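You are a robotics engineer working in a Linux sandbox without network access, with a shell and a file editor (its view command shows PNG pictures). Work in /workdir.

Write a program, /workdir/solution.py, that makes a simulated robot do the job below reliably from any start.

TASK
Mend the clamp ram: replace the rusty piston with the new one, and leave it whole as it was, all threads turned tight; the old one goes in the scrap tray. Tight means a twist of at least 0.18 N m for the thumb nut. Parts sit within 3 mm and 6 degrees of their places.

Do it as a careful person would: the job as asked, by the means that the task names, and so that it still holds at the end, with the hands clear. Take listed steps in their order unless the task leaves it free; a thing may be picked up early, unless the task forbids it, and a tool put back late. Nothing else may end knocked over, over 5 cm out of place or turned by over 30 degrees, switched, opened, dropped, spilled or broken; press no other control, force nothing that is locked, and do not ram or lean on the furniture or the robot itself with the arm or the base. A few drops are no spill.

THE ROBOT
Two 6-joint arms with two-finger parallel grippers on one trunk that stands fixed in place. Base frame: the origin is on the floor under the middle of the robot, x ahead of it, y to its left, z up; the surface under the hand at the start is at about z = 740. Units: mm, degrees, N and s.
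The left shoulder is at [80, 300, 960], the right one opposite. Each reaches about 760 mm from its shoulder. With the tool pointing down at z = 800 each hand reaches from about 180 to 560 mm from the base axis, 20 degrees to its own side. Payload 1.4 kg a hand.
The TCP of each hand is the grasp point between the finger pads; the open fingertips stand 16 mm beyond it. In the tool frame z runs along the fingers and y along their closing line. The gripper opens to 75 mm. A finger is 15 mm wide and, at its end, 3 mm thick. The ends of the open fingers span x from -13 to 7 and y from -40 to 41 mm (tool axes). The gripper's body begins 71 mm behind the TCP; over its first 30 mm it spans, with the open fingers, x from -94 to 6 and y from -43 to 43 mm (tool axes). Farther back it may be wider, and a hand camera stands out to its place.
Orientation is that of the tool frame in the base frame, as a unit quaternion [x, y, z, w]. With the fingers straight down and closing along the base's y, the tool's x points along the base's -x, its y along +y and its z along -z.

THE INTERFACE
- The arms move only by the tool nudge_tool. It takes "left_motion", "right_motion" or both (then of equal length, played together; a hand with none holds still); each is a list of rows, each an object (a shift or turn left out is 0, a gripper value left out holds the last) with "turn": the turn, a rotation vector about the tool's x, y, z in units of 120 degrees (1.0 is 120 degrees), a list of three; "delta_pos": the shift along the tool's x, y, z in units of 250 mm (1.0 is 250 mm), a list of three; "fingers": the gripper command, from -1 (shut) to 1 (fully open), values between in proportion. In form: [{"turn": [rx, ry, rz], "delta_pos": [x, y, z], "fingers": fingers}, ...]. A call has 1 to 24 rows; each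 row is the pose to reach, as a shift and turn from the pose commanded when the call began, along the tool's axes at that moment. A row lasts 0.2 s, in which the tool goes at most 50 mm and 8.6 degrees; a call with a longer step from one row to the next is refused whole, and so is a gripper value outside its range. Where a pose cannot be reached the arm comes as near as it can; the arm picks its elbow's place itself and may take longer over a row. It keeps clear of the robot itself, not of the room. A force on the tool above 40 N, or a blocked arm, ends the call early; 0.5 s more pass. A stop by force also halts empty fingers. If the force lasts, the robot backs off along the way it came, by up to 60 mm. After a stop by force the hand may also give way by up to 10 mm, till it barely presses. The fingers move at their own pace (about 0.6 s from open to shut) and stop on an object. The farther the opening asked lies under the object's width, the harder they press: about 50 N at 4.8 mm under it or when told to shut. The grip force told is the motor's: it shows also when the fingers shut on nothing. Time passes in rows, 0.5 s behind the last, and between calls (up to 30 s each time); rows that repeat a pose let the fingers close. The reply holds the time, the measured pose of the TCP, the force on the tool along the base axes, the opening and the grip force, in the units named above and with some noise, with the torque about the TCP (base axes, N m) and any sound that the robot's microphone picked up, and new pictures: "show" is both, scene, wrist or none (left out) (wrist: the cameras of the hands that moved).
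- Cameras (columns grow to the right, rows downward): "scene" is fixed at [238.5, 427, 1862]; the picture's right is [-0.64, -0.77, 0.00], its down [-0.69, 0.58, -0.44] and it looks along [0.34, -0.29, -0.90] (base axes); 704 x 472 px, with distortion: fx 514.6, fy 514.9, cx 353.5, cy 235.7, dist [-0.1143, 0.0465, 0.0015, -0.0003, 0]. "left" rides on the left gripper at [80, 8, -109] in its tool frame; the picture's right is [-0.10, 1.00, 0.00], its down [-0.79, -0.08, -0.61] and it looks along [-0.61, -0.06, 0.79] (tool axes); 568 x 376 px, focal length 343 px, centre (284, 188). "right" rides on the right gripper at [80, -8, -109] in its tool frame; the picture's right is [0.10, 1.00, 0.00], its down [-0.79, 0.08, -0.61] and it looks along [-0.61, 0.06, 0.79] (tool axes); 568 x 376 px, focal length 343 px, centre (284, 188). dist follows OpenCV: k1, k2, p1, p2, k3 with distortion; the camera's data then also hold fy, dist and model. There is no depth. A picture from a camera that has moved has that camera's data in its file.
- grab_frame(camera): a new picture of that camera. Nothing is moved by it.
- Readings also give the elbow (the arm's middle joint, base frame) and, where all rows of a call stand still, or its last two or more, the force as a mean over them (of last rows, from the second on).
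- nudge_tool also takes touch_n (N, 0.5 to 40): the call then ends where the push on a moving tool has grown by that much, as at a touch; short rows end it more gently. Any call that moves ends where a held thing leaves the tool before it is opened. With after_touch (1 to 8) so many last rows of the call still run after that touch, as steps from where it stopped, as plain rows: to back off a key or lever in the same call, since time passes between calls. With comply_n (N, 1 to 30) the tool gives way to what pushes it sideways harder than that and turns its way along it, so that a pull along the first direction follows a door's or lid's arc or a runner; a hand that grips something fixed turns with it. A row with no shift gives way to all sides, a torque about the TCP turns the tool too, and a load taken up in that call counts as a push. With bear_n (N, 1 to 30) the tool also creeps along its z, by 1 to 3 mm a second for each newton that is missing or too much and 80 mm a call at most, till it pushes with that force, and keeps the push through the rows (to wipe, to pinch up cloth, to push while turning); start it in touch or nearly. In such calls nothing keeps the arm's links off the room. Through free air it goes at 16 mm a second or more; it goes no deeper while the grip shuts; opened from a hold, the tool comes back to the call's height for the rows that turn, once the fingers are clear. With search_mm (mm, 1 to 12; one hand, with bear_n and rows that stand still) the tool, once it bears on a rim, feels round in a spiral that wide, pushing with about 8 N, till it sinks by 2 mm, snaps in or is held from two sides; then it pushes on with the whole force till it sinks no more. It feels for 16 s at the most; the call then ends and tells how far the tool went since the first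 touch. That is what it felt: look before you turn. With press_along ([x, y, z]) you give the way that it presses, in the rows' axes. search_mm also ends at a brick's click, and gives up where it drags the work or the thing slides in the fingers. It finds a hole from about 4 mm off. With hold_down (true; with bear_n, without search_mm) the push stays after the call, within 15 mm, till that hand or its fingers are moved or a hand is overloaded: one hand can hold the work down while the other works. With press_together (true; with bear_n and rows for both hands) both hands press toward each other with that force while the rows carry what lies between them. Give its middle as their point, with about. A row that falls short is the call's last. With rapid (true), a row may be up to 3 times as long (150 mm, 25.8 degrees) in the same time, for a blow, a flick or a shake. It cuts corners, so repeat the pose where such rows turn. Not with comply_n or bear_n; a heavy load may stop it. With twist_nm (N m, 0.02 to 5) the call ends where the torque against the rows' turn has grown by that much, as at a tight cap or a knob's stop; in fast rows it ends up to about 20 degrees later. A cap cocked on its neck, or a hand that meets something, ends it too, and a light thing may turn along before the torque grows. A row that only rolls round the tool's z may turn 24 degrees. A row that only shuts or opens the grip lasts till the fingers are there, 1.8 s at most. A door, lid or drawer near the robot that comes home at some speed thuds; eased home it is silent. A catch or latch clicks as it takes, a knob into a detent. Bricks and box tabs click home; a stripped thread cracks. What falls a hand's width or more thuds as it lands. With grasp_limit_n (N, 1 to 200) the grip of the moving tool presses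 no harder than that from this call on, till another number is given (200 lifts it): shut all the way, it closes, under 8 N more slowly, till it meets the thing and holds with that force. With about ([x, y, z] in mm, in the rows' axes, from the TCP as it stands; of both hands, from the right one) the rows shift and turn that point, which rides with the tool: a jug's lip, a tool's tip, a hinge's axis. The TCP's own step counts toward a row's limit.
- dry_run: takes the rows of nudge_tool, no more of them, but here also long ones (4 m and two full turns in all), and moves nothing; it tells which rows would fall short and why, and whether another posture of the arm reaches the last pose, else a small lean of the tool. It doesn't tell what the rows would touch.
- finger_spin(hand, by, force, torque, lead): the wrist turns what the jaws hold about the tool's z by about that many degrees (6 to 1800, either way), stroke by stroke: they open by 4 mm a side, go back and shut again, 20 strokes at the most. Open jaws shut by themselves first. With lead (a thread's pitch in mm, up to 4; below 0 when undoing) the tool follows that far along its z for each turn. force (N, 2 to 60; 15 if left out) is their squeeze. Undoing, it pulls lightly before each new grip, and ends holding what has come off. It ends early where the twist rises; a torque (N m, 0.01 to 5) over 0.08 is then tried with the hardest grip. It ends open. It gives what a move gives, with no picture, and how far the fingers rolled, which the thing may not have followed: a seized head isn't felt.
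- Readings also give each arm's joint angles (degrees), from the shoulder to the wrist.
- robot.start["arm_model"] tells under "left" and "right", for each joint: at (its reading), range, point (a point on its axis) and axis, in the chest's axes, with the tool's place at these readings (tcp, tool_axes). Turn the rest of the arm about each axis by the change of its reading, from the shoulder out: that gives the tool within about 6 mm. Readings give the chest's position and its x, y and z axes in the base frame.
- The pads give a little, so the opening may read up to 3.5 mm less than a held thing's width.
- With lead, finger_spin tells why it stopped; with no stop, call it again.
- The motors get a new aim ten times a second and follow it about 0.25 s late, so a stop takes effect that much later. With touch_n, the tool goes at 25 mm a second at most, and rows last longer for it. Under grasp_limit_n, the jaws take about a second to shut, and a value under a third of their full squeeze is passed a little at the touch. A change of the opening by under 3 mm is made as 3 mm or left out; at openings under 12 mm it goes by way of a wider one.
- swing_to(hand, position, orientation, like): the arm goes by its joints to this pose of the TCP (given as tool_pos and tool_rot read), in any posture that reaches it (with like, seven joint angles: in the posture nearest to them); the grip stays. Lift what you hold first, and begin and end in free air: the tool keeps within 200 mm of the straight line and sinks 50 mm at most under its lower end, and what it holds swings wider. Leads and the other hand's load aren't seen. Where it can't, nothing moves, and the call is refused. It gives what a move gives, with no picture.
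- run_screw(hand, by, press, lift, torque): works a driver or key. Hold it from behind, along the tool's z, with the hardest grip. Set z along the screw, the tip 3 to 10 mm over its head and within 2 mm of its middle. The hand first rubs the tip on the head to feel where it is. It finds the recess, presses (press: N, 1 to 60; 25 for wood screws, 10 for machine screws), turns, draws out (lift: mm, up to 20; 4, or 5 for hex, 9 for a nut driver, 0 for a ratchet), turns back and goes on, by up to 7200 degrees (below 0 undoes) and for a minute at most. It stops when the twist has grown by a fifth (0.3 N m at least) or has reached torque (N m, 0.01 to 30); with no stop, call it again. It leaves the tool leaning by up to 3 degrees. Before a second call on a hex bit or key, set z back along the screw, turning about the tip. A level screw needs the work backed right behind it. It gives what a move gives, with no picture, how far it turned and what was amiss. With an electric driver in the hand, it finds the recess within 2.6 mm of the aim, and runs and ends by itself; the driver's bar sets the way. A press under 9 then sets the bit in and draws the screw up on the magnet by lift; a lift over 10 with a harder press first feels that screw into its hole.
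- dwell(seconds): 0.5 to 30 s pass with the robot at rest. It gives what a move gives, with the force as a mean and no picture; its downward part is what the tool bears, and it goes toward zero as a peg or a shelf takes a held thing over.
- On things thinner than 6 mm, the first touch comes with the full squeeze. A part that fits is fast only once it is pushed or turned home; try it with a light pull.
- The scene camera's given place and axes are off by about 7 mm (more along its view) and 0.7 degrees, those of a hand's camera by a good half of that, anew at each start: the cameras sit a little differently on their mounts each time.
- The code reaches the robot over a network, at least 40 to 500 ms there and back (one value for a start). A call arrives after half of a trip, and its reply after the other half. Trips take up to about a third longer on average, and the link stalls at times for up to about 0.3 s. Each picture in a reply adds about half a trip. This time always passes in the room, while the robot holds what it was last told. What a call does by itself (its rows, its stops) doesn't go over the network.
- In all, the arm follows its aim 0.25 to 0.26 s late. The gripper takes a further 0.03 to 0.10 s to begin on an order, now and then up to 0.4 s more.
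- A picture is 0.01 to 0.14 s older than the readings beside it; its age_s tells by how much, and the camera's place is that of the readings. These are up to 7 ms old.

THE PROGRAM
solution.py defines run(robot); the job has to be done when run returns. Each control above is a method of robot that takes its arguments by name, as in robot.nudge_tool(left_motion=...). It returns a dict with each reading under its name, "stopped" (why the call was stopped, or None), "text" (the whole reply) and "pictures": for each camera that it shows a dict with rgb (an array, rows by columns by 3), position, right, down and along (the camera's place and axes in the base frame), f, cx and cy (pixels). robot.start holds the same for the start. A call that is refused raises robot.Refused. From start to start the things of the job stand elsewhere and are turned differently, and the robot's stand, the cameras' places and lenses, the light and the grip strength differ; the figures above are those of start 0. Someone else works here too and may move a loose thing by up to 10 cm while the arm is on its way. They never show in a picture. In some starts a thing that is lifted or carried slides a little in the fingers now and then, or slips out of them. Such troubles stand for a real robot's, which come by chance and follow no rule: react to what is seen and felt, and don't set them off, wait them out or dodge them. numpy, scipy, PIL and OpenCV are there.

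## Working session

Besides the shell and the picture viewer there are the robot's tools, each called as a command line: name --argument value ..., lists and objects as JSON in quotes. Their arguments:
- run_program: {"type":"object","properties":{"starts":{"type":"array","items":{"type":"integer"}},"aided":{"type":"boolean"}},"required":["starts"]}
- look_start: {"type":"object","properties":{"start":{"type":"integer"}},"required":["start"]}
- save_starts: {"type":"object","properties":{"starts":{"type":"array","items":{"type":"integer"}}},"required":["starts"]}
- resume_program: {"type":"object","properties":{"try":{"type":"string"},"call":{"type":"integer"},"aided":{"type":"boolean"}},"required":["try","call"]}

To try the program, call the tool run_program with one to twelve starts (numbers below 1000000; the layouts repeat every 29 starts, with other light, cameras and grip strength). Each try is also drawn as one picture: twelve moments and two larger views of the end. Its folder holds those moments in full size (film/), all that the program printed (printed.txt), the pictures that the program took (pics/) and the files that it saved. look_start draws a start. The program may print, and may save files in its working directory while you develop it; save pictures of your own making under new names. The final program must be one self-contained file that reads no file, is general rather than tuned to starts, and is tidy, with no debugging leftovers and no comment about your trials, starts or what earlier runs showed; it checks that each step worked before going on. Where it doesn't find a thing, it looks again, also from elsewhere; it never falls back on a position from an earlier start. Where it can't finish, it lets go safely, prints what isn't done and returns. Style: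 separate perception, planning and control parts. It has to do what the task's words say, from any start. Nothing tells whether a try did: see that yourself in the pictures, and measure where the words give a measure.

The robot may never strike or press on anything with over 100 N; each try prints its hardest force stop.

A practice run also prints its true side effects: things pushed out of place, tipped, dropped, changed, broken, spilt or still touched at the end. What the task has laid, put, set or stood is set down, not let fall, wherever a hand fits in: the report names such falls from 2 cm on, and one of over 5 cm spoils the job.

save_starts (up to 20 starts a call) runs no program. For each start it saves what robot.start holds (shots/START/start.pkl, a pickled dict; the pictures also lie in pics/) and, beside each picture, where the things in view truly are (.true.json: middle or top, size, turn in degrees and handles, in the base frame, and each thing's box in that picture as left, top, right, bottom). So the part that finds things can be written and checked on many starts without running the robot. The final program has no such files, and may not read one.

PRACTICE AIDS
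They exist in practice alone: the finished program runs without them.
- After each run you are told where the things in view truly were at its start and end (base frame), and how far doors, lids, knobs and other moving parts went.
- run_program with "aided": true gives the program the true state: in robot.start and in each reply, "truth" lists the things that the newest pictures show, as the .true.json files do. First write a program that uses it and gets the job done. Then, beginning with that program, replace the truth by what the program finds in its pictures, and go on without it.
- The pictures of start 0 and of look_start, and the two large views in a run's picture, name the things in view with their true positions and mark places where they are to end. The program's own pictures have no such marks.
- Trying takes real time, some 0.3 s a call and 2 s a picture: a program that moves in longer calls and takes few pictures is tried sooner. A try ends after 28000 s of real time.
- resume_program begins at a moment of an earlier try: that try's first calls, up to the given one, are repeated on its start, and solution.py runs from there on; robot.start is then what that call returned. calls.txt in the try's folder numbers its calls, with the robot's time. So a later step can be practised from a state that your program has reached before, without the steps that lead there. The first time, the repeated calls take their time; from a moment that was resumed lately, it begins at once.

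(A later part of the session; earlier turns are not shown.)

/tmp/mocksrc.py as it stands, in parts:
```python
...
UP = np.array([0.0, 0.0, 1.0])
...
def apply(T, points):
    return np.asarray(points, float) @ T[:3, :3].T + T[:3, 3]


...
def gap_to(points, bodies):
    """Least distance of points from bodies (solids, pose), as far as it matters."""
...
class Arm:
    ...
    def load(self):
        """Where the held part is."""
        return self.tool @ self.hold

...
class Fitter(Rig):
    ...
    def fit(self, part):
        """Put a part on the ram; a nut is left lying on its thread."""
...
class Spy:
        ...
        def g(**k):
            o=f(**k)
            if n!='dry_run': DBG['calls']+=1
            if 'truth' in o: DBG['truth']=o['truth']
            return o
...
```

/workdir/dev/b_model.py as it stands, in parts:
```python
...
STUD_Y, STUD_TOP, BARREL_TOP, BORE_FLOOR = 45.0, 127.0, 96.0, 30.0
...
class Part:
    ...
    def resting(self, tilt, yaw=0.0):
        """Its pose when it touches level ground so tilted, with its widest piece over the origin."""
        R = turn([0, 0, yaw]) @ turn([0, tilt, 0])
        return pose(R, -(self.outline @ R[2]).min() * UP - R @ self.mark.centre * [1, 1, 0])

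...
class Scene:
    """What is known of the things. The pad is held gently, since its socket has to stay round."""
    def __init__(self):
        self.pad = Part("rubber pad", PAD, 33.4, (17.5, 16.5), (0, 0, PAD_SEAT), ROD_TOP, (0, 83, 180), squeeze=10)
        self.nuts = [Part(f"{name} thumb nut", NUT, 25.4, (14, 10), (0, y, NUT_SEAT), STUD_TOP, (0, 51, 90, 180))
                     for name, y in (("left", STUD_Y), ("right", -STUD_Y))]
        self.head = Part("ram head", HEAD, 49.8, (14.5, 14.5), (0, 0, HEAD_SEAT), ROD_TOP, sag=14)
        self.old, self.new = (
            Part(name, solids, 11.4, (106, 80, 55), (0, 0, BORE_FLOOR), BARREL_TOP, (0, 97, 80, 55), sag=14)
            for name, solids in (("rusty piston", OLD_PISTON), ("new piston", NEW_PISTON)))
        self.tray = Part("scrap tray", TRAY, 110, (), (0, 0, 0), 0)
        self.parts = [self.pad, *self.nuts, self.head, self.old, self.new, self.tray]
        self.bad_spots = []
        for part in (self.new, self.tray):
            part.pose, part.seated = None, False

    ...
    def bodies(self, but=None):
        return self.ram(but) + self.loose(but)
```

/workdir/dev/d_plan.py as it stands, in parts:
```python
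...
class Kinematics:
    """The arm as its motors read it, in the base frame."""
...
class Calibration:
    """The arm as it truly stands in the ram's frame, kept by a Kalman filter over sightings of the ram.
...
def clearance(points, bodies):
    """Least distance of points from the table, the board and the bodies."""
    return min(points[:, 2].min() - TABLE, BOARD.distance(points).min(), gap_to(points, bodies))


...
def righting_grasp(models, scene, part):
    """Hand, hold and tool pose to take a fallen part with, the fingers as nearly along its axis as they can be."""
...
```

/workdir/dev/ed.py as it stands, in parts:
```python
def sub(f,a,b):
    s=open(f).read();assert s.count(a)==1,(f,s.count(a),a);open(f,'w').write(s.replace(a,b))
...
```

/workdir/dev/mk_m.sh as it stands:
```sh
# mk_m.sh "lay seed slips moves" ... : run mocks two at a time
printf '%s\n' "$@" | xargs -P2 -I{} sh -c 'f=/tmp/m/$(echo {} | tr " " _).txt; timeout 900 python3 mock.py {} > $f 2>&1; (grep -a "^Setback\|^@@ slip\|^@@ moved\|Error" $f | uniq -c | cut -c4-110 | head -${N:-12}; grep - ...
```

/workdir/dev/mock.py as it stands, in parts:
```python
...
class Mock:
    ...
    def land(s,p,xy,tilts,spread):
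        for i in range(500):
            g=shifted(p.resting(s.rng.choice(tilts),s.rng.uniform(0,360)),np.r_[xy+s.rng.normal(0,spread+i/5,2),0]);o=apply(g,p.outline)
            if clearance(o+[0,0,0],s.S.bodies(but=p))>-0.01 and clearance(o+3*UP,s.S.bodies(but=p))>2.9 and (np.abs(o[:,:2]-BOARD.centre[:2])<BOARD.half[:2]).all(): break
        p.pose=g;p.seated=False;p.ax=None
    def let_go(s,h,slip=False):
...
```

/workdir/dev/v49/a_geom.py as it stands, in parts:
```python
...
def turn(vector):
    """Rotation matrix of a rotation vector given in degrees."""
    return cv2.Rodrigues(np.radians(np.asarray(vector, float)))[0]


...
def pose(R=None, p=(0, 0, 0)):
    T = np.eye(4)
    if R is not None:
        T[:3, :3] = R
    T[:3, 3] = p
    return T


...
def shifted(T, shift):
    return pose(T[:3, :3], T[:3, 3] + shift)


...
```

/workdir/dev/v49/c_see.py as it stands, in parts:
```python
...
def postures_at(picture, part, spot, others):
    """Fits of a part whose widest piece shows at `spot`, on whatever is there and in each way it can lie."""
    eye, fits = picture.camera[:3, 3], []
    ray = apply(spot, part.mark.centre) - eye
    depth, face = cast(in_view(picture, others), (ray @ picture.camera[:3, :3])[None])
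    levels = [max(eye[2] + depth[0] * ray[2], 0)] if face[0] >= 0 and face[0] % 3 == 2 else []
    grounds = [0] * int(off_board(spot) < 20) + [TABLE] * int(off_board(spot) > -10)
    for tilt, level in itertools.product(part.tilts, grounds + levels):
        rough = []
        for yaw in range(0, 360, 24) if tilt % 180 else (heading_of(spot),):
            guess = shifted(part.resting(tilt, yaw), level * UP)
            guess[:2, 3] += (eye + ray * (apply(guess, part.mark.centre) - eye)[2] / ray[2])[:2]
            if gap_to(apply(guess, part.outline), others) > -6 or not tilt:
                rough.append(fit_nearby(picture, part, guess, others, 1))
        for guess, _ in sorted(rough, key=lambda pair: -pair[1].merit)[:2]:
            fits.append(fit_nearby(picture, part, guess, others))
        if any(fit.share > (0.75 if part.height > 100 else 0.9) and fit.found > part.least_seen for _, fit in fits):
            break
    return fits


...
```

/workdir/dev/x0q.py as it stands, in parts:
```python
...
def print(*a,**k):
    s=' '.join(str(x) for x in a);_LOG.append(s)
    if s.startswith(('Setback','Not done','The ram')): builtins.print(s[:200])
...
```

```bash
cd /workdir/dev; python3 - <<'E'
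s=open('mock.py').read()
a="o=apply(g,p.outline)\n            if clearance(o+[0,0,0]"
assert a in s
s=s.replace(a,"o=apply(g,p.outline)\n            if p.height>100 and gap_to(apply(g,np.outer(np.arange(20,128,3),UP)),s.S.bodies(but=p))<6: continue\n            if clearance(o+[0,0,0]")
open('mock.py','w').write(s)
E
N=8 timeout 575 sh mk_m.sh "20 2 2 1" "9 1 2 0 piston" "16 2 2 0 piston" "4 3 2 0 piston" "17 4 2 0 piston" "13 5 2 0 piston" "6 6 2 0 piston" "18 7 2 0 piston"
```

```text
   1 @@ moved new piston [ 22.92 248.07   0.  ]
   1 @@ slip new piston 149 -> [-44.58 210.62   0.  ] 0
   1 Setback: the new piston slipped out of the fingers
   1 @@ slip new piston 95 -> [-45.73 219.86  21.36] 97
   1 Setback: the new piston slipped out of the fingers
   5 Setback: no hand can get at the new piston
RESULT ['20', '2', '2', '1'] [435.  60.] FAIL sim 566 cpu 86 {}
RESULT ['9', '1', '2', '0', 'piston'] [485. 160.] OK sim 1044 cpu 117 {}
   2 Setback: the rusty piston slipped out of the fingers
RESULT ['16', '2', '2', '0', 'piston'] [485. 110.] OK sim 1110 cpu 124 {}
RESULT ['4', '3', '2', '0', 'piston'] [435. 110.] OK sim 1042 cpu 110 {}
   1 Setback: the rusty piston slipped out of the fingers
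   1 Setback: the new piston slipped out of the fingers
RESULT ['13', '5', '2', '0', 'piston'] [435.  10.] OK sim 1073 cpu 110 {}
   1 @@ slip rusty piston 113 -> [105.28 -31.99   0.  ] 0
   1 Setback: the rusty piston slipped out of the fingers
   1 @@ slip new piston 137 -> [-60.78  90.59  15.56] 55
   1 Setback: the new piston slipped out of the fingers
RESULT ['17', '4', '2', '0', 'piston'] [485. 160.] OK sim 1182 cpu 157 {}
   1 @@ slip new piston 147 -> [143.89  74.5    0.  ] 0
   2 Setback: the new piston slipped out of the fingers
RESULT ['18', '7', '2', '0', 'piston'] [485. 160.] OK sim 1077 cpu 142 {}
   1 @@ slip rusty piston 57 -> [  19.74 -219.5    15.56] 55
   1 Setback: the rusty piston slipped out of the fingers
   6 Setback: the rusty piston is not where it was
RESULT ['6', '6', '2', '0', 'piston'] [485. 110.] FAIL sim 614 cpu 193 {}
```

```bash
cd /workdir/dev; grep -an "@@\|Setback\|true\|PICK\|PARK\|DONE\|option\|cand" /tmp/m/20_2_2_1.txt | cut -c1-140 | tail -14; echo; sed -n '/@@ slip rusty/,$p' /tmp/m/6_6_2_0_piston.txt | grep -a "@@\|Setback\|true\|PICK\|PARK\|DONE\|option\|cand\|share" | cut -c1-140 | head -50
```

```text
559:cand 0.26 [-31. 194.   0.]
560:   option 0.0 [-26.58 191.29   0.26] -0.01 0.61 69 0.03
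561:   option 97.0 [-45.39 219.61  20.83] 144.54 0.96 203 0.96
562:   option 97.0 [-45.24 219.49  20.56] 144.55 0.95 200 0.96
563:Setback: no hand can get at the new piston
570:cand 0.33 [-25. 206.   0.]
571:   option 0.0 [-29.56 193.18  -0.08] 0.0 0.29 16 0.03
572:   option 97.0 [-45.48 219.93  21.23] 144.3 0.92 99 0.97
573:   option 97.0 [-45.54 219.93  21.35] 144.3 0.91 98 0.97
578:cand 0.26 [-28. 194.   0.]
579:   option 0.0 [-25.99 190.81   0.29] -0.01 0.63 71 0.02
580:   option 97.0 [-45.43 219.56  20.87] 144.59 0.96 203 0.96
581:   option 97.0 [-45.34 219.5   20.69] 144.59 0.97 204 0.96
582:Setback: no hand can get at the new piston

@@ slip rusty piston 57 -> [  19.74 -219.5    15.56] 55
Setback: the rusty piston slipped out of the fingers
      true scrap tray [  50. -300.   15.] 90 0 mine [  50.2 -299.8   14.9] -89.88 0.0
   rust share 0
cand 0.91 [  26. -211.    0.]
   option 0.0 [  31.88 -207.14   -0.25] -0.01 0.14 33 0.42
   option 97.0 [  12.84 -225.63   22.81] -129.71 0.49 106 0.74
   option 97.0 [  13.09 -225.35   22.72] -129.7 0.49 107 0.74
   option 80.0 [  11.99 -226.79   22.17] 53.96 0.68 163 0.81
   option 80.0 [  12.12 -226.73   22.04] 53.99 0.67 160 0.81
   option 55.0 [  19.89 -219.39   15.44] 61.01 0.99 230 0.99
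   option 55.0 [  19.94 -219.34   15.38] 61.01 0.99 228 0.99
cand 0.71 [  23. -211.    0.]
   option 0.0 [  33.36 -211.01    0.15] 0.0 0.14 24 0.43
   option 97.0 [  19.31 -216.06   22.51] -140.27 0.42 27 0.89
   option 97.0 [  31.83 -205.92   20.45] 45.82 0.27 44 0.4
   option 80.0 [  16.43 -220.85   20.01] 48.87 0.89 56 1.0
   option 80.0 [  16.48 -220.85   19.91] 48.84 0.89 56 1.0
PICK rusty piston right 48.87 14.0 tilt 80.0
      true rusty piston [  45.2  -173.68   52.27] 61 55 mine [  58.2 -168.5   31.8] 51.42 80.0
      true rusty piston [  45.2  -173.68   52.27] 61 55 mine [  48.7 -169.7   33. ] 59.44 80.0
Setback: the rusty piston is not where it was
      true scrap tray [  50. -300.   15.] 90 0 mine [  50.1 -299.9   15.1] -89.9 0.0
   rust share 0
cand 0.84 [  26. -211.    0.]
   option 0.0 [  36.62 -201.92    0.32] -0.0 0.15 36 0.44
   option 97.0 [  20.51 -215.46   22.84] -131.79 0.53 121 0.85
   option 97.0 [  31.71 -202.02   23.  ] 52.1 0.26 56 0.43
   option 80.0 [  18.52 -218.46   21.08] 52.87 0.76 154 0.91
   option 80.0 [  18.49 -218.48   21.08] 52.87 0.76 155 0.91
cand 0.9 [  26. -211.    0.]
   option 0.0 [  35.18 -210.03   -0.36] 0.0 0.13 31 0.49
   option 97.0 [  17.97 -217.49   22.45] -139.11 0.57 88 0.9
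   option 97.0 [  17.91 -217.48   22.59] -139.1 0.57 88 0.9
   option 80.0 [  15.59 -220.57   20.82] 48.15 0.89 141 0.98
   option 80.0 [  15.13 -220.59   21.49] 48.15 0.89 142 0.98
PICK rusty piston right 48.15 14.0 tilt 80.0
      true rusty piston [  45.2  -173.68   52.27] 61 55 mine [  56.5 -168.6   33.2] 52.49 80.0
      true rusty piston [  45.2  -173.68   52.27] 61 55 mine [  48.1 -170.5   34.7] 59.41 80.0
Setback: the rusty piston is not where it was
      true scrap tray [  50. -300.   15.] 90 0 mine [  50.1 -300.    15.2] -89.88 0.0
   rust share 0
cand 0.84 [  26. -211.    0.]
   option 0.0 [  36.67 -201.8    -0.03] 0.0 0.17 40 0.44
   option 97.0 [  20.59 -215.37   22.87] -131.84 0.54 121 0.85
   option 97.0 [  19.98 -215.78   23.69] -131.85 0.54 121 0.84
   option 80.0 [  18.41 -218.67   21.45] 52.93 0.75 152 0.9
   option 80.0 [  18.66 -218.56   20.95] 52.9 0.76 153 0.91
cand 0.9 [  26. -211.    0.]
   option 0.0 [  33.58 -208.57   -0.46] 0.01 0.16 38 0.5
```

```bash
cd /workdir/dev; grep -a "^PARK\|^PICK" /tmp/m/20_2_2_1.txt | cut -c1-100; cat > /tmp/d.py <<'E'
exec(''.join(open(f).read() for f in 'a_geom.py b_model.py c_see.py d_plan.py'.split()))
import pickle
st=pickle.load(open('../shots/20/start.pkl','rb'));c=np.array([435,60,752.])
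models={h:Calibration(Kinematics(st,h),pose(p=-c)) for h in('left','right')}
S=Scene();S.tray.pose=pose(turn([0,0,90]),(50,-300,0))
for p in S.parts[:-1]: p.pose,p.seated=None,False
p=S.new;g=p.resting(97,144.55);g[:2,3]=(-45.4,219.6)
for dz in (0,-0.5):
    p.pose=shifted(g,dz*UP);r=righting_grasp(models,S,p);print(r and (r[0],97-np.degrees(np.arccos(-r[1][2,2]))))
E
python3 /tmp/d.py
```

```text
PICK rubber pad left -30.0 16.0 tilt 0.0
PARK [-10. 150.   0.] 0.0
PICK left thumb nut left 60.0 0.0 tilt 0.0
PARK [-10. 330.   0.] 0.0
PICK right thumb nut right 60.0 16.0 tilt 0.0
PARK [ -10. -170.    0.] 0.0
PICK ram head left -90.0 24.0 tilt 0.0
PARK [130. 150.   0.] 0.0
PICK rusty piston right 45.0 32.0 tilt 0.0
PICK new piston left 0.0 16.0 tilt 0.0
PICK new piston left -0.0 16.0 tilt 0.0
('left', np.float64(37.99999999999999))
('left', np.float64(37.99999999999999))
```

```bash
cd /workdir/dev; cat > /tmp/e.py <<'E'
from ed import *
sub('b_model.py',"(106, 80, 55), (0, 0, BORE_FLOOR)","(106, 80, 55, 105, 38), (0, 0, BORE_FLOOR)")
sub('c_see.py',"""        if any(fit.share > (0.75 if part.height > 100 else 0.9) and fit.found > part.least_seen for _, fit in fits):
""","""        enough = 0.75 if part.height > 100 and not tilt else 0.9
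        if any(fit.share > enough and fit.found > part.least_seen for _, fit in fits):
""")
E
PYTHONPATH=. python3 /tmp/e.py; python3 mkfinal.py; N=8 timeout 575 sh mk_m.sh "20 2 2 1" "6 6 2 0 piston" "9 11 3 0 piston" "16 12 3 0 piston" "4 13 3 0 piston" "17 14 3 0 piston" 
```

```text
1974 lines; long: []
used once: ['BORDER_REPLICATE', 'INTER_AREA', 'INTER_LINEAR', 'INTER_NEAREST', 'MORPH_ELLIPSE']
   1 @@ moved new piston [ 22.92 248.07   0.  ]
   1 @@ slip new piston 149 -> [-44.58 210.62   0.  ] 0
   1 Setback: the new piston slipped out of the fingers
   1 @@ slip new piston 95 -> [-45.73 219.86  21.36] 97
   1 Setback: the new piston slipped out of the fingers
RESULT ['20', '2', '2', '1'] [435.  60.] OK sim 1199 cpu 127 {}
   1 @@ slip rusty piston 57 -> [  19.74 -219.5    15.56] 55
   1 Setback: the rusty piston slipped out of the fingers
   1 @@ slip rusty piston 7 -> [ -12.66 -173.8     0.  ] 0
   1 Setback: the rusty piston slipped out of the fingers
RESULT ['6', '6', '2', '0', 'piston'] [485. 110.] OK sim 1137 cpu 137 {'HIT right rusty piston': 226}
RESULT ['16', '12', '3', '0', 'piston'] [485. 110.] OK sim 1023 cpu 100 {}
   1 @@ slip rusty piston 25 -> [  48.87 -301.31    4.  ] 0
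   1 Setback: the rusty piston slipped out of the fingers
   1 @@ slip new piston 116 -> [ 93.13 -49.77  15.56] 55
   1 Setback: the new piston slipped out of the fingers
RESULT ['9', '11', '3', '0', 'piston'] [485. 160.] OK sim 1136 cpu 131 {'HIT right rusty piston': 182}
RESULT ['4', '13', '3', '0', 'piston'] [435. 110.] OK sim 1022 cpu 105 {}
   1 @@ slip new piston 1 -> [146.06 295.85   0.  ] 0
   2 Setback: the new piston slipped out of the fingers
RESULT ['17', '14', '3', '0', 'piston'] [485. 160.] OK sim 1053 cpu 117 {'HIT left new piston': 200}
```

```bash
cd /workdir/dev; sh mk.sh x0q.py x1.py; cp a_geom.py b_model.py c_see.py d_plan.py e_arm.py f_job.py v49/
```

```text
(no output)
```

run_program --starts '[221,222,223,224,225,226,227,228,229,230,231,232]'

```text
start 221: the program ran to its end; ended at 1009 s after 514 calls; force stops 0; side effects: none; picture: runs/049_start221/film.png
truly, at the start (base frame, mm): new piston middle [579.0, 261.0, 816.0], turned 110.0 degrees; ram head middle [485.0, 160.0, 852.0], turned -90.0 degrees; rubber pad middle [485.0, 160.0, 908.0], turned -90.0 degrees; thumb nut middle [485.0, 205.0, 871.0], turned -90.0 degrees; thumb nut middle [485.0, 115.0, 871.0], turned -90.0 degrees; rusty piston middle [485.0, 160.0, 846.0], turned -90.0 degrees; ram scrap top [535.0, -140.0, 756.0], turned -90.0 degrees; ram barrel middle [485.0, 160.0, 815.0], turned -90.0 degrees; scrap tray middle [535.0, -140.0, 767.0], turned -90.0 degrees; ram kit board middle [555.0, 160.0, 752.0], turned -90.0 degrees
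truly, at the end (base frame, mm): new piston middle [485.0, 160.0, 846.0], turned 89.0 degrees; ram head middle [485.0, 160.0, 852.0], turned -91.0 degrees; rubber pad middle [485.0, 159.0, 908.0], turned -89.0 degrees; thumb nut middle [485.0, 205.0, 872.0], turned 161.0 degrees; thumb nut middle [485.0, 115.0, 871.0], turned -40.0 degrees; rusty piston middle [547.0, -134.0, 820.0], turned -121.0 degrees; ram scrap top [535.0, -140.0, 756.0], turned -90.0 degrees; ram barrel middle [485.0, 160.0, 815.0], turned -90.0 degrees; scrap tray middle [535.0, -140.0, 767.0], turned -90.0 degrees; ram kit board middle [555.0, 160.0, 752.0], turned -90.0 degrees
The ram is mended.

start 222: the program ran to its end; ended at 1074 s after 551 calls; force stops 0; side effects: none; picture: runs/049_start222/film.png
truly, at the start (base frame, mm): new piston middle [422.0, 184.0, 816.0], turned 159.0 degrees; ram head middle [435.0, 60.0, 852.0], turned -90.0 degrees; rubber pad middle [435.0, 60.0, 908.0], turned -90.0 degrees; thumb nut middle [435.0, 105.0, 871.0], turned -90.0 degrees; thumb nut middle [435.0, 15.0, 871.0], turned -90.0 degrees; ram scrap top [485.0, -240.0, 756.0], turned -90.0 degrees; scrap tray middle [485.0, -240.0, 767.0], turned -90.0 degrees; ram barrel middle [435.0, 60.0, 815.0], turned -90.0 degrees; ram kit board middle [505.0, 60.0, 752.0], turned -90.0 degrees; ram leaflet middle [814.0, 406.0, 873.0], turned -89.0 degrees
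truly, at the end (base frame, mm): new piston middle [435.0, 59.0, 846.0], turned 138.0 degrees; ram head middle [435.0, 59.0, 853.0], turned -91.0 degrees; rubber pad middle [435.0, 60.0, 908.0], turned -91.0 degrees; thumb nut middle [436.0, 105.0, 872.0], turned 141.0 degrees; thumb nut middle [435.0, 15.0, 871.0], turned -50.0 degrees; rusty piston middle [490.0, -239.0, 820.0], turned -134.0 degrees; ram scrap top [485.0, -240.0, 756.0], turned -90.0 degrees; scrap tray middle [485.0, -240.0, 767.0], turned -90.0 degrees; ram barrel middle [435.0, 60.0, 815.0], turned -90.0 degrees; ram kit board middle [505.0, 60.0, 752.0], turned -90.0 degrees
The ram is mended.

start 223: the program ran to its end; ended at 1083 s after 571 calls; force stops 0; side effects: none; picture: runs/049_start223/film.png
truly, at the start (base frame, mm): new piston middle [461.0, 298.0, 816.0], turned 162.0 degrees; ram head middle [435.0, 60.0, 852.0], turned -90.0 degrees; rubber pad middle [435.0, 60.0, 908.0], turned -90.0 degrees; thumb nut middle [435.0, 105.0, 871.0], turned -90.0 degrees; rusty piston middle [435.0, 60.0, 846.0], turned -90.0 degrees; ram scrap top [485.0, -240.0, 756.0], turned -90.0 degrees; scrap tray middle [485.0, -240.0, 767.0], turned -90.0 degrees; ram barrel middle [435.0, 60.0, 815.0], turned -90.0 degrees; ram kit board middle [505.0, 60.0, 752.0], turned -90.0 degrees; ram leaflet middle [795.0, 373.0, 873.0], turned -93.0 degrees
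truly, at the end (base frame, mm): new piston middle [435.0, 60.0, 846.0], turned 120.0 degrees; ram head middle [435.0, 60.0, 853.0], turned -91.0 degrees; rubber pad middle [436.0, 60.0, 908.0], turned -89.0 degrees; thumb nut middle [435.0, 105.0, 872.0], turned -81.0 degrees; thumb nut middle [435.0, 15.0, 871.0], turned -71.0 degrees; rusty piston middle [489.0, -239.0, 820.0], turned -120.0 degrees; ram scrap top [485.0, -240.0, 756.0], turned -90.0 degrees; scrap tray middle [485.0, -240.0, 767.0], turned -90.0 degrees; ram barrel middle [435.0, 60.0, 815.0], turned -90.0 degrees; ram kit board middle [505.0, 60.0, 752.0], turned -90.0 degrees
Setback: the ram head is not where it was
The ram is mended.

start 224: the program ran to its end; ended at 1132 s after 565 calls; force stops 0; side effects: none; picture: runs/049_start224/film.png
truly, at the start (base frame, mm): new piston middle [502.0, 281.0, 816.0], turned 43.0 degrees; ram head middle [435.0, 160.0, 852.0], turned -90.0 degrees; rubber pad middle [435.0, 160.0, 908.0], turned -90.0 degrees; thumb nut middle [435.0, 205.0, 871.0], turned -90.0 degrees; thumb nut middle [435.0, 115.0, 871.0], turned -90.0 degrees; rusty piston middle [435.0, 160.0, 846.0], turned -90.0 degrees; ram scrap top [485.0, -140.0, 756.0], turned -90.0 degrees; ram barrel middle [435.0, 160.0, 815.0], turned -90.0 degrees; scrap tray middle [485.0, -140.0, 767.0], turned -90.0 degrees; ram kit board middle [505.0, 160.0, 752.0], turned -90.0 degrees
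truly, at the end (base frame, mm): new piston middle [435.0, 159.0, 846.0], turned 27.0 degrees; ram head middle [435.0, 160.0, 853.0], turned -91.0 degrees; rubber pad middle [435.0, 159.0, 908.0], turned 64.0 degrees; thumb nut middle [435.0, 205.0, 872.0], turned 104.0 degrees; thumb nut middle [435.0, 115.0, 871.0], turned -77.0 degrees; rusty piston middle [477.0, -142.0, 820.0], turned -121.0 degrees; ram scrap top [485.0, -140.0, 756.0], turned -90.0 degrees; ram barrel middle [435.0, 160.0, 815.0], turned -90.0 degrees; scrap tray middle [485.0, -140.0, 767.0], turned -90.0 degrees; ram kit board middle [505.0, 160.0, 752.0], turned -90.0 degrees
The ram is mended.

start 225: the program ran to its end; ended at 1049 s after 540 calls; force stops 0; side effects: none; picture: runs/049_start225/film.png
truly, at the start (base frame, mm): new piston middle [543.0, 254.0, 816.0], turned 86.0 degrees; ram head middle [435.0, 110.0, 852.0], turned -90.0 degrees; rubber pad middle [435.0, 110.0, 908.0], turned -90.0 degrees; thumb nut middle [435.0, 155.0, 871.0], turned -90.0 degrees; thumb nut middle [435.0, 65.0, 871.0], turned -90.0 degrees; rusty piston middle [435.0, 110.0, 846.0], turned -90.0 degrees; ram scrap top [485.0, -190.0, 756.0], turned -90.0 degrees; scrap tray middle [485.0, -190.0, 767.0], turned -90.0 degrees; ram barrel middle [435.0, 110.0, 815.0], turned -90.0 degrees; ram kit board middle [505.0, 110.0, 752.0], turned -90.0 degrees; ram leaflet middle [788.0, 408.0, 873.0], turned -87.0 degrees
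truly, at the end (base frame, mm): new piston middle [435.0, 109.0, 846.0], turned 51.0 degrees; ram head middle [435.0, 110.0, 853.0], turned -91.0 degrees; rubber pad middle [436.0, 109.0, 908.0], turned 161.0 degrees; thumb nut middle [435.0, 155.0, 872.0], turned 155.0 degrees; thumb nut middle [435.0, 65.0, 871.0], turned -78.0 degrees; rusty piston middle [493.0, -186.0, 820.0], turned -120.0 degrees; ram scrap top [485.0, -190.0, 756.0], turned -90.0 degrees; scrap tray middle [485.0, -190.0, 767.0], turned -90.0 degrees; ram barrel middle [435.0, 110.0, 815.0], turned -90.0 degrees; ram kit board middle [505.0, 110.0, 752.0], turned -90.0 degrees
The ram is mended.

start 226: the program ran to its end; ended at 1157 s after 573 calls; force stops 0; side effects: none; picture: runs/049_start226/film.png
truly, at the start (base frame, mm): new piston middle [541.0, 208.0, 816.0], turned -7.0 degrees; ram head middle [435.0, 110.0, 852.0], turned -90.0 degrees; rubber pad middle [435.0, 110.0, 908.0], turned -90.0 degrees; thumb nut middle [435.0, 155.0, 871.0], turned -90.0 degrees; thumb nut middle [435.0, 65.0, 871.0], turned -90.0 degrees; ram scrap top [485.0, -190.0, 756.0], turned -90.0 degrees; scrap tray middle [485.0, -190.0, 767.0], turned -90.0 degrees; ram barrel middle [435.0, 110.0, 815.0], turned -90.0 degrees; ram kit board middle [505.0, 110.0, 752.0], turned -90.0 degrees; ram leaflet middle [789.0, 472.0, 873.0], turned -89.0 degrees
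truly, at the end (base frame, mm): new piston middle [436.0, 110.0, 846.0], turned -23.0 degrees; ram head middle [435.0, 110.0, 853.0], turned -91.0 degrees; rubber pad middle [436.0, 110.0, 908.0], turned 179.0 degrees; thumb nut middle [435.0, 155.0, 872.0], turned -41.0 degrees; thumb nut middle [435.0, 65.0, 871.0], turned -103.0 degrees; rusty piston middle [491.0, -187.0, 820.0], turned -120.0 degrees; ram scrap top [485.0, -190.0, 756.0], turned -90.0 degrees; scrap tray middle [485.0, -190.0, 767.0], turned -90.0 degrees; ram barrel middle [435.0, 110.0, 815.0], turned -90.0 degrees; ram kit board middle [505.0, 110.0, 752.0], turned -90.0 degrees
Setback: the ram head did not go in
The ram is mended.

start 227: the program ran to its end; ended at 1100 s after 521 calls; force stops 0; side effects: none; picture: runs/049_start227/film.png
truly, at the start (base frame, mm): new piston middle [520.0, 43.0, 816.0], turned 69.0 degrees; ram head middle [385.0, 10.0, 852.0], turned -90.0 degrees; rubber pad middle [385.0, 10.0, 908.0], turned -90.0 degrees; thumb nut middle [385.0, 55.0, 871.0], turned -90.0 degrees; thumb nut middle [385.0, -35.0, 871.0], turned -90.0 degrees; ram scrap top [435.0, -290.0, 756.0], turned -90.0 degrees; scrap tray middle [435.0, -290.0, 767.0], turned -90.0 degrees; ram barrel middle [385.0, 10.0, 815.0], turned -90.0 degrees; ram kit board middle [455.0, 10.0, 752.0], turned -90.0 degrees; ram leaflet middle [747.0, 320.0, 873.0], turned -87.0 degrees
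truly, at the end (base frame, mm): new piston middle [386.0, 10.0, 846.0], turned 55.0 degrees; ram head middle [385.0, 10.0, 852.0], turned -90.0 degrees; rubber pad middle [385.0, 9.0, 908.0], turned -90.0 degrees; thumb nut middle [386.0, 55.0, 871.0], turned 53.0 degrees; thumb nut middle [385.0, -35.0, 871.0], turned -166.0 degrees; rusty piston middle [434.0, -290.0, 820.0], turned -135.0 degrees; ram scrap top [435.0, -290.0, 756.0], turned -90.0 degrees; scrap tray middle [435.0, -290.0, 767.0], turned -90.0 degrees; ram barrel middle [385.0, 10.0, 815.0], turned -90.0 degrees
The ram is mended.

start 228: the program ran to its end; ended at 1233 s after 539 calls; force stops 0; side effects: none; picture: runs/049_start228/film.png
truly, at the start (base frame, mm): new piston middle [463.0, 324.0, 816.0], turned -70.0 degrees; ram head middle [435.0, 160.0, 852.0], turned -90.0 degrees; rubber pad middle [435.0, 160.0, 908.0], turned -90.0 degrees; thumb nut middle [435.0, 205.0, 871.0], turned -90.0 degrees; thumb nut middle [435.0, 115.0, 871.0], turned -90.0 degrees; rusty piston middle [435.0, 160.0, 846.0], turned -90.0 degrees; ram scrap top [485.0, -140.0, 756.0], turned -90.0 degrees; ram barrel middle [435.0, 160.0, 815.0], turned -90.0 degrees; scrap tray middle [485.0, -140.0, 767.0], turned -90.0 degrees; ram kit board middle [505.0, 160.0, 752.0], turned -90.0 degrees; ram leaflet middle [792.0, 376.0, 873.0], turned -98.0 degrees
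truly, at the end (base frame, mm): new piston middle [435.0, 160.0, 846.0], turned -88.0 degrees; ram head middle [435.0, 160.0, 853.0], turned -91.0 degrees; rubber pad middle [435.0, 159.0, 908.0], turned -29.0 degrees; thumb nut middle [436.0, 205.0, 872.0], turned 110.0 degrees; thumb nut middle [435.0, 115.0, 871.0], turned -22.0 degrees; rusty piston middle [488.0, -145.0, 820.0], turned -120.0 degrees; ram scrap top [485.0, -140.0, 756.0], turned -90.0 degrees; ram barrel middle [435.0, 160.0, 815.0], turned -90.0 degrees; ram kit board middle [505.0, 160.0, 752.0], turned -90.0 degrees; scrap tray middle [485.0, -140.0, 767.0], turned -90.0 degrees
The ram is mended.

start 229: the program ran to its end; ended at 1121 s after 543 calls; force stops 0; side effects: none; picture: runs/049_start229/film.png
truly, at the start (base frame, mm): new piston middle [500.0, 293.0, 816.0], turned -50.0 degrees; ram head middle [335.0, 110.0, 852.0], turned -90.0 degrees; rubber pad middle [335.0, 110.0, 908.0], turned -90.0 degrees; thumb nut middle [335.0, 155.0, 871.0], turned -90.0 degrees; thumb nut middle [335.0, 65.0, 871.0], turned -90.0 degrees; rusty piston middle [335.0, 110.0, 846.0], turned -90.0 degrees; ram scrap top [385.0, -190.0, 756.0], turned -90.0 degrees; scrap tray middle [385.0, -190.0, 767.0], turned -90.0 degrees; ram barrel middle [335.0, 110.0, 815.0], turned -90.0 degrees; ram kit board middle [405.0, 110.0, 752.0], turned -90.0 degrees; ram leaflet middle [684.0, 449.0, 873.0], turned -91.0 degrees
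truly, at the end (base frame, mm): new piston middle [336.0, 109.0, 846.0], turned -80.0 degrees; ram head middle [336.0, 110.0, 853.0], turned -90.0 degrees; rubber pad middle [336.0, 110.0, 908.0], turned -90.0 degrees; thumb nut middle [336.0, 155.0, 872.0], turned -69.0 degrees; thumb nut middle [335.0, 65.0, 871.0], turned 103.0 degrees; rusty piston middle [380.0, -191.0, 820.0], turned -135.0 degrees; ram scrap top [385.0, -190.0, 756.0], turned -90.0 degrees; scrap tray middle [385.0, -190.0, 767.0], turned -90.0 degrees; ram barrel middle [335.0, 110.0, 815.0], turned -90.0 degrees; ram kit board middle [405.0, 110.0, 752.0], turned -90.0 degrees; ram leaflet middle [684.0, 449.0, 873.0], turned -91.0 degrees
The ram is mended.

start 230: the program ran to its end; ended at 1409 s after 660 calls; force stops 0; side effects: none; picture: runs/049_start230/film.png
truly, at the start (base frame, mm): new piston middle [362.0, 275.0, 816.0], turned 140.0 degrees; ram head middle [385.0, 110.0, 852.0], turned -90.0 degrees; rubber pad middle [385.0, 110.0, 908.0], turned -90.0 degrees; thumb nut middle [385.0, 155.0, 871.0], turned -90.0 degrees; thumb nut middle [385.0, 65.0, 871.0], turned -90.0 degrees; ram scrap top [435.0, -190.0, 756.0], turned -90.0 degrees; scrap tray middle [435.0, -190.0, 767.0], turned -90.0 degrees; ram barrel middle [385.0, 110.0, 815.0], turned -90.0 degrees; ram kit board middle [455.0, 110.0, 752.0], turned -90.0 degrees; ram leaflet middle [733.0, 399.0, 873.0], turned -87.0 degrees
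truly, at the end (base frame, mm): new piston middle [386.0, 109.0, 846.0], turned 105.0 degrees; ram head middle [385.0, 110.0, 853.0], turned -90.0 degrees; rubber pad middle [386.0, 109.0, 908.0], turned -4.0 degrees; thumb nut middle [386.0, 155.0, 872.0], turned -119.0 degrees; thumb nut middle [385.0, 65.0, 871.0], turned -83.0 degrees; rusty piston middle [435.0, -189.0, 820.0], turned -120.0 degrees; ram scrap top [435.0, -190.0, 756.0], turned -90.0 degrees; scrap tray middle [435.0, -190.0, 767.0], turned -90.0 degrees; ram barrel middle [385.0, 110.0, 815.0], turned -90.0 degrees; ram kit board middle [455.0, 110.0, 752.0], turned -90.0 degrees
Setback: the new piston slipped out of the fingers
Setback: the left thumb nut slipped out of the fingers
Setback: the left thumb nut does not come off
Setback: no hand can get at the left thumb nut
Setback: the left thumb nut has slid in the fingers
The ram is mended.

start 231: the program ran to its end; ended at 1226 s after 504 calls; force stops 0; side effects: none; picture: runs/049_start231/film.png
truly, at the start (base frame, mm): new piston middle [513.0, 375.0, 816.0], turned -143.0 degrees; ram head middle [385.0, 110.0, 852.0], turned -90.0 degrees; rubber pad middle [385.0, 110.0, 908.0], turned -90.0 degrees; thumb nut middle [385.0, 155.0, 871.0], turned -90.0 degrees; thumb nut middle [385.0, 65.0, 871.0], turned -90.0 degrees; ram scrap top [435.0, -190.0, 756.0], turned -90.0 degrees; scrap tray middle [435.0, -190.0, 767.0], turned -90.0 degrees; ram barrel middle [385.0, 110.0, 815.0], turned -90.0 degrees; ram kit board middle [455.0, 110.0, 752.0], turned -90.0 degrees; ram leaflet middle [745.0, 387.0, 873.0], turned -89.0 degrees
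truly, at the end (base frame, mm): new piston middle [385.0, 110.0, 846.0], turned 172.0 degrees; ram head middle [385.0, 110.0, 852.0], turned -91.0 degrees; rubber pad middle [385.0, 110.0, 908.0], turned -91.0 degrees; thumb nut middle [386.0, 155.0, 872.0], turned 74.0 degrees; thumb nut middle [385.0, 65.0, 871.0], turned -79.0 degrees; rusty piston middle [437.0, -190.0, 820.0], turned -135.0 degrees; ram scrap top [435.0, -190.0, 756.0], turned -90.0 degrees; scrap tray middle [435.0, -190.0, 767.0], turned -90.0 degrees; ram barrel middle [385.0, 110.0, 815.0], turned -90.0 degrees; ram kit board middle [455.0, 110.0, 752.0], turned -90.0 degrees
The ram is mended.

start 232: the program ran to its end; ended at 1171 s after 549 calls; force stops 0; side effects: none; picture: runs/049_start232/film.png
truly, at the start (base frame, mm): new piston middle [613.0, 127.0, 816.0], turned 170.0 degrees; ram head middle [485.0, 110.0, 852.0], turned -90.0 degrees; rubber pad middle [485.0, 110.0, 908.0], turned -90.0 degrees; thumb nut middle [485.0, 155.0, 871.0], turned -90.0 degrees; thumb nut middle [485.0, 65.0, 871.0], turned -90.0 degrees; rusty piston middle [485.0, 110.0, 846.0], turned -90.0 degrees; ram scrap top [535.0, -190.0, 756.0], turned -90.0 degrees; scrap tray middle [535.0, -190.0, 767.0], turned -90.0 degrees; ram barrel middle [485.0, 110.0, 815.0], turned -90.0 degrees; ram kit board middle [555.0, 110.0, 752.0], turned -90.0 degrees
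truly, at the end (base frame, mm): new piston middle [485.0, 110.0, 846.0], turned 177.0 degrees; ram head middle [485.0, 110.0, 853.0], turned -91.0 degrees; rubber pad middle [485.0, 110.0, 908.0], turned -90.0 degrees; thumb nut middle [485.0, 155.0, 872.0], turned -146.0 degrees; thumb nut middle [485.0, 65.0, 871.0], turned -37.0 degrees; rusty piston middle [537.0, -190.0, 820.0], turned -120.0 degrees; ram scrap top [535.0, -190.0, 756.0], turned -90.0 degrees; scrap tray middle [535.0, -190.0, 767.0], turned -90.0 degrees; ram barrel middle [485.0, 110.0, 815.0], turned -90.0 degrees; ram kit board middle [555.0, 110.0, 752.0], turned -90.0 degrees
The ram is mended.
```

```bash
cd /workdir; sed -n '/DONE fit the ram head/,/DONE screw on the left/p' runs/049_start230/log.txt | grep -a "Setback\|PICK\|PARK\|LEVEL\|lift lag\|INSERTED\|MISFIT\|hold change\|lower\|wiggle\|left the tool\|DONE" | cut -c1-170 | head -70; echo; grep -a -B6 -A12 "new piston slipped" runs/049_start230/log.txt | grep -av "fit new\|sag" | cut -c1-170
```

```text
DONE fit the ram head 661.7 609.8
PICK left thumb nut left -0.36 0.0 tilt 0.0
   lift lag [-1.86 -0.27 -5.14 -0.15  0.39 -0.  ] drift [-1.66  0.18  8.42  0.02  0.41 -0.05]
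   hold change True [-0.06 -0.07  1.28  0.05  0.32  0.  ]
[325] 690.8 l nudge 23   p [ 54.4 112.6 170.5] F [ 0.6 -0.2  0.7] Tz 0.03 w 0.0 45.3 stopped in row 9 (left hand): the held thing left the tool; the commanded pose is now
Setback: the left thumb nut slipped out of the fingers
PICK left thumb nut left -15.02 0.0 tilt 0.0
   lift lag [ -3.72   0.65 -10.99  -0.11   0.84   0.6 ] drift [-4.88 -0.97  3.   -0.12  0.8   0.1 ]
Setback: the left thumb nut does not come off
Setback: no hand can get at the left thumb nut
PICK left thumb nut left 74.99 38.0 tilt 180.0
   lift lag [ 0.14 -0.07 -7.39 -0.19  0.3   0.22] drift [-0.39  0.13  6.31 -0.02  0.21 -0.03]
   hold change True [-0.16 -0.66  0.33 -0.2   0.12  0.02]
PARK [ 10.   150.    14.46] 96.0
   hold change True [ 0.54 -0.14 -0.02 -0.03 -0.1   0.07]
   lower [ 8.73 -0.78 -1.3  -0.33 -2.22] lag [ 8.5  -0.74  8.75]
PICK left thumb nut left 0.38 14.0 tilt 90.0
   lift lag [-0.56  0.06 -4.01  0.03  0.38  0.11] drift [-0.3  -0.09  9.54 -0.    0.25  0.07]
   hold change True [ 1.08  0.03 -0.71  0.05 -2.18  0.26]
PARK [ 10.   150.     6.47] 32.0
   hold change True [ 0.28 -0.01 -0.07 -0.13 -0.59  0.12]
   lower [ 8.67  0.33 -2.55  0.25 -1.86] lag [ 8.08 -1.3   7.4 ]
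PICK left thumb nut left -0.0 0.0 tilt 0.0
   lift lag [-0.57 -0.23 -2.67 -0.01  0.17 -0.02] drift [-1.17  0.11 10.94 -0.    0.26  0.03]
   hold change True [ -0.07  -0.08 -10.5   -0.02   0.43  -0.  ]
   hold change True [ 0.29  0.08 -0.48 -0.03 -0.11 -0.01]
   hold change True [ 0.27  0.25 -0.43  0.12 -0.1   0.  ]
PARK [-10. 150.   0.] 0.0
   hold change True [ 0.07  0.02 -0.11  0.01 -0.1   0.  ]
   lower [-0.7   0.78 -2.44  0.14  0.04] lag [-0.65  0.96  7.56]
Setback: the left thumb nut has slid in the fingers
PICK left thumb nut left -0.12 0.0 tilt 0.0
   lift lag [-0.76  0.56 -3.15  0.2   0.58  0.22] drift [-0.88  0.33 10.5   0.13  0.56  0.11]
   hold change True [-0.02  0.01  0.24  0.    0.07 -0.  ]
   hold change True [ 0.31  0.23 -0.59 -0.08  0.   -0.  ]
   hold change True [ 0.15  0.24 -0.35  0.05  0.    0.  ]
   hold change True [ 0.04  0.04 -0.1   0.05 -0.04 -0.  ]
   hold change True [-0.    0.01 -0.01  0.05 -0.05  0.  ]
   lower [-1.18  0.35 -9.2   0.14  0.42] lag [-1.    0.37  1.8 ]
   lower [-1.38  0.08 -1.31  0.11  0.38] lag [-1.24  0.06  8.69]
   hold change True [-0.17 -0.07  0.18  0.08 -0.19 -0.  ]
   INSERTED [-1.44  0.6  -0.86  0.15  0.31]
   LEVEL left thumb nut 4.31
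   LEVEL left thumb nut 2.11
   LEVEL left thumb nut 1.56
   LEVEL left thumb nut 0.83
DONE screw on the left thumb nut 1062.9 671.2

   sight left [-0.31  0.2   0.68  0.02  0.12  0.02] 
   hold change True [ 0.62 -0.24  0.29 -0.13  0.33  0.02]
[209] 499.5 l nudge 21   p [-28.  165.8 218.3] F [-0.7 -0.7 -2.3] Tz -0.03 w 0.0 45.3 stopped in row 5 (left hand): the held thing left the tool; the commanded pose is no
[210] 500.4 l restart 0   p [-28.  165.4 218.7] F [ 0.5  0.5 -0.4] Tz -0.01 w 0.0 45.1  
Setback: the new piston slipped out of the fingers
[211] 501.2 l restart 0   p [-28.  165.4 218.7] F [ 0.1  0.8 -0.8] Tz -0.01 w 0.0 44.9  
[212] 502.6 l nudge 2  14.0 p [-28.1 165.3 218.8] F [ 0.  1. -2.] Tz -0.03 w 14.0 0.1  
[213] 505.3 l nudge 10   p [-123.3  173.5  206.5] F [ 2.8 -1.2  0.6] Tz 0.07 w 14.0 0.0  
[214]   fit ram 0.73 455 [0.74 0.46 0.67 0.11 0.15 0.13]
   sight left [ 0.57  0.01 -0.27  0.08 -0.14 -0.17] 
cand 0.37 [-37. 167.   0.]
```

```bash
cd /workdir; sed -n '/DONE fit the new/,/DONE fit the ram head/p' runs/049_start226/log.txt | grep -a "Setback\|PICK\|PARK\|LEVEL\|lift lag\|INSERTED\|MISFIT\|hold change\|lower\|wiggle\|left the tool\|DONE" | cut -c1-150 | head -70
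```

```text
DONE fit the new piston 559.0 537.8
PICK ram head left 30.14 8.0 tilt 0.0
   lift lag [-4.68 -3.22 -7.62 -0.53  1.04  0.13] drift [-5.27 -2.64 19.39 -0.56  0.99  0.05]
   hold change True [ 0.09  0.14  0.45  0.07 -0.19 -0.06]
   hold change True [ 0.05 -0.09  0.   -0.1  -0.13  0.04]
   hold change True [ 0.03  0.02  0.04  0.02 -0.02 -0.  ]
   hold change True [ 0.01  0.01  0.06  0.   -0.09  0.  ]
   hold change False [-0.08 -1.4  -0.22  0.29 -0.29  0.14]
   hold change True [ 0.16  1.43  0.23 -0.24 -0.   -0.14]
   hold change False [-0.28 -1.61 -0.82  0.31  0.01 -0.02]
   lower [ 1.05  0.17 -4.98 -0.26 -0.37] lag [1.16 0.09 6.77]
   lower [ 1.94 -0.3  21.91 -0.9  -1.51] lag [ 0.86 -0.44 20.96]
   wiggle 1.3 [ 1.33 -1.14 21.93 -0.36 -0.77]
   wiggle 2.3 [ 2.14 -0.3  21.74  0.   -0.06]
   wiggle 3.3 [ 2.33 -0.98 21.49 -0.27 -0.86]
   lift lag [ 0.58  1.97  0.91 -0.14 -0.1   0.3 ] drift [ 0.68  1.03 29.09 -0.1  -0.18  0.18]
   lift lag [-0.22  1.19 -0.11 -0.02 -0.07  0.35] drift [ 0.34  1.21 29.54  0.05 -0.06  0.28]
PARK [-30. 350.   0.] 0.0
   hold change True [-0.91 -0.39  0.5  -0.24  0.07 -0.08]
   lower [ 0.45  0.15  0.09 -0.08  0.15] lag [ 0.39  0.42 10.1 ]
Setback: the ram head did not go in
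PICK ram head left 30.01 8.0 tilt 0.0
   lift lag [-5.58 -2.42 -8.3  -0.65  1.46  0.22] drift [-6.47 -2.81 18.82 -0.69  1.55  0.14]
   hold change True [-0.1  -0.12  0.13 -0.16  0.23 -0.11]
   hold change True [ 0.08 -0.04  0.02 -0.07 -0.14  0.07]
   hold change True [-0.01 -0.02 -0.02 -0.03 -0.04  0.  ]
   hold change True [ 0.05  0.02  0.03  0.01 -0.07  0.01]
   hold change False [ 0.23  0.03  0.05  0.17 -0.13  0.06]
   hold change True [-0.22 -0.02 -0.01 -0.19  0.01 -0.08]
   hold change False [ 0.59  1.09 -0.63  0.21 -0.05  0.06]
   lower [ 0.75  0.28 -9.61 -0.06 -0.01] lag [ 0.54 -0.22  1.84]
   lower [ 0.99 -0.49  4.88 -0.09 -0.42] lag [ 0.72 -0.39  4.02]
   hold change True [-0.52 -0.22  0.9  -0.48 -0.   -0.01]
   hold change False [ 1.1   0.84 -1.47  0.18 -0.02  0.06]
   hold change True [-1.06 -0.89  1.46 -0.29 -0.01 -0.03]
   hold change False [ 0.89 -1.41 -0.64  0.21 -0.15  0.1 ]
   lower [  0.98  -0.48 -10.35  -0.18  -0.09] lag [ 1.06 -1.22  0.61]
   lower [ 1.67 -0.31  0.22 -0.2  -0.22] lag [ 0.96 -1.4  10.19]
   hold change True [-0.94  0.56  0.26  0.21  0.19 -0.17]
   hold change False [ 0.3  -0.25 -0.93  0.07  0.01  0.01]
   INSERTED [ 0.74  0.32  0.03  0.11 -0.03]
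   LEVEL ram head 0.04
DONE fit the ram head 716.6 691.0
```

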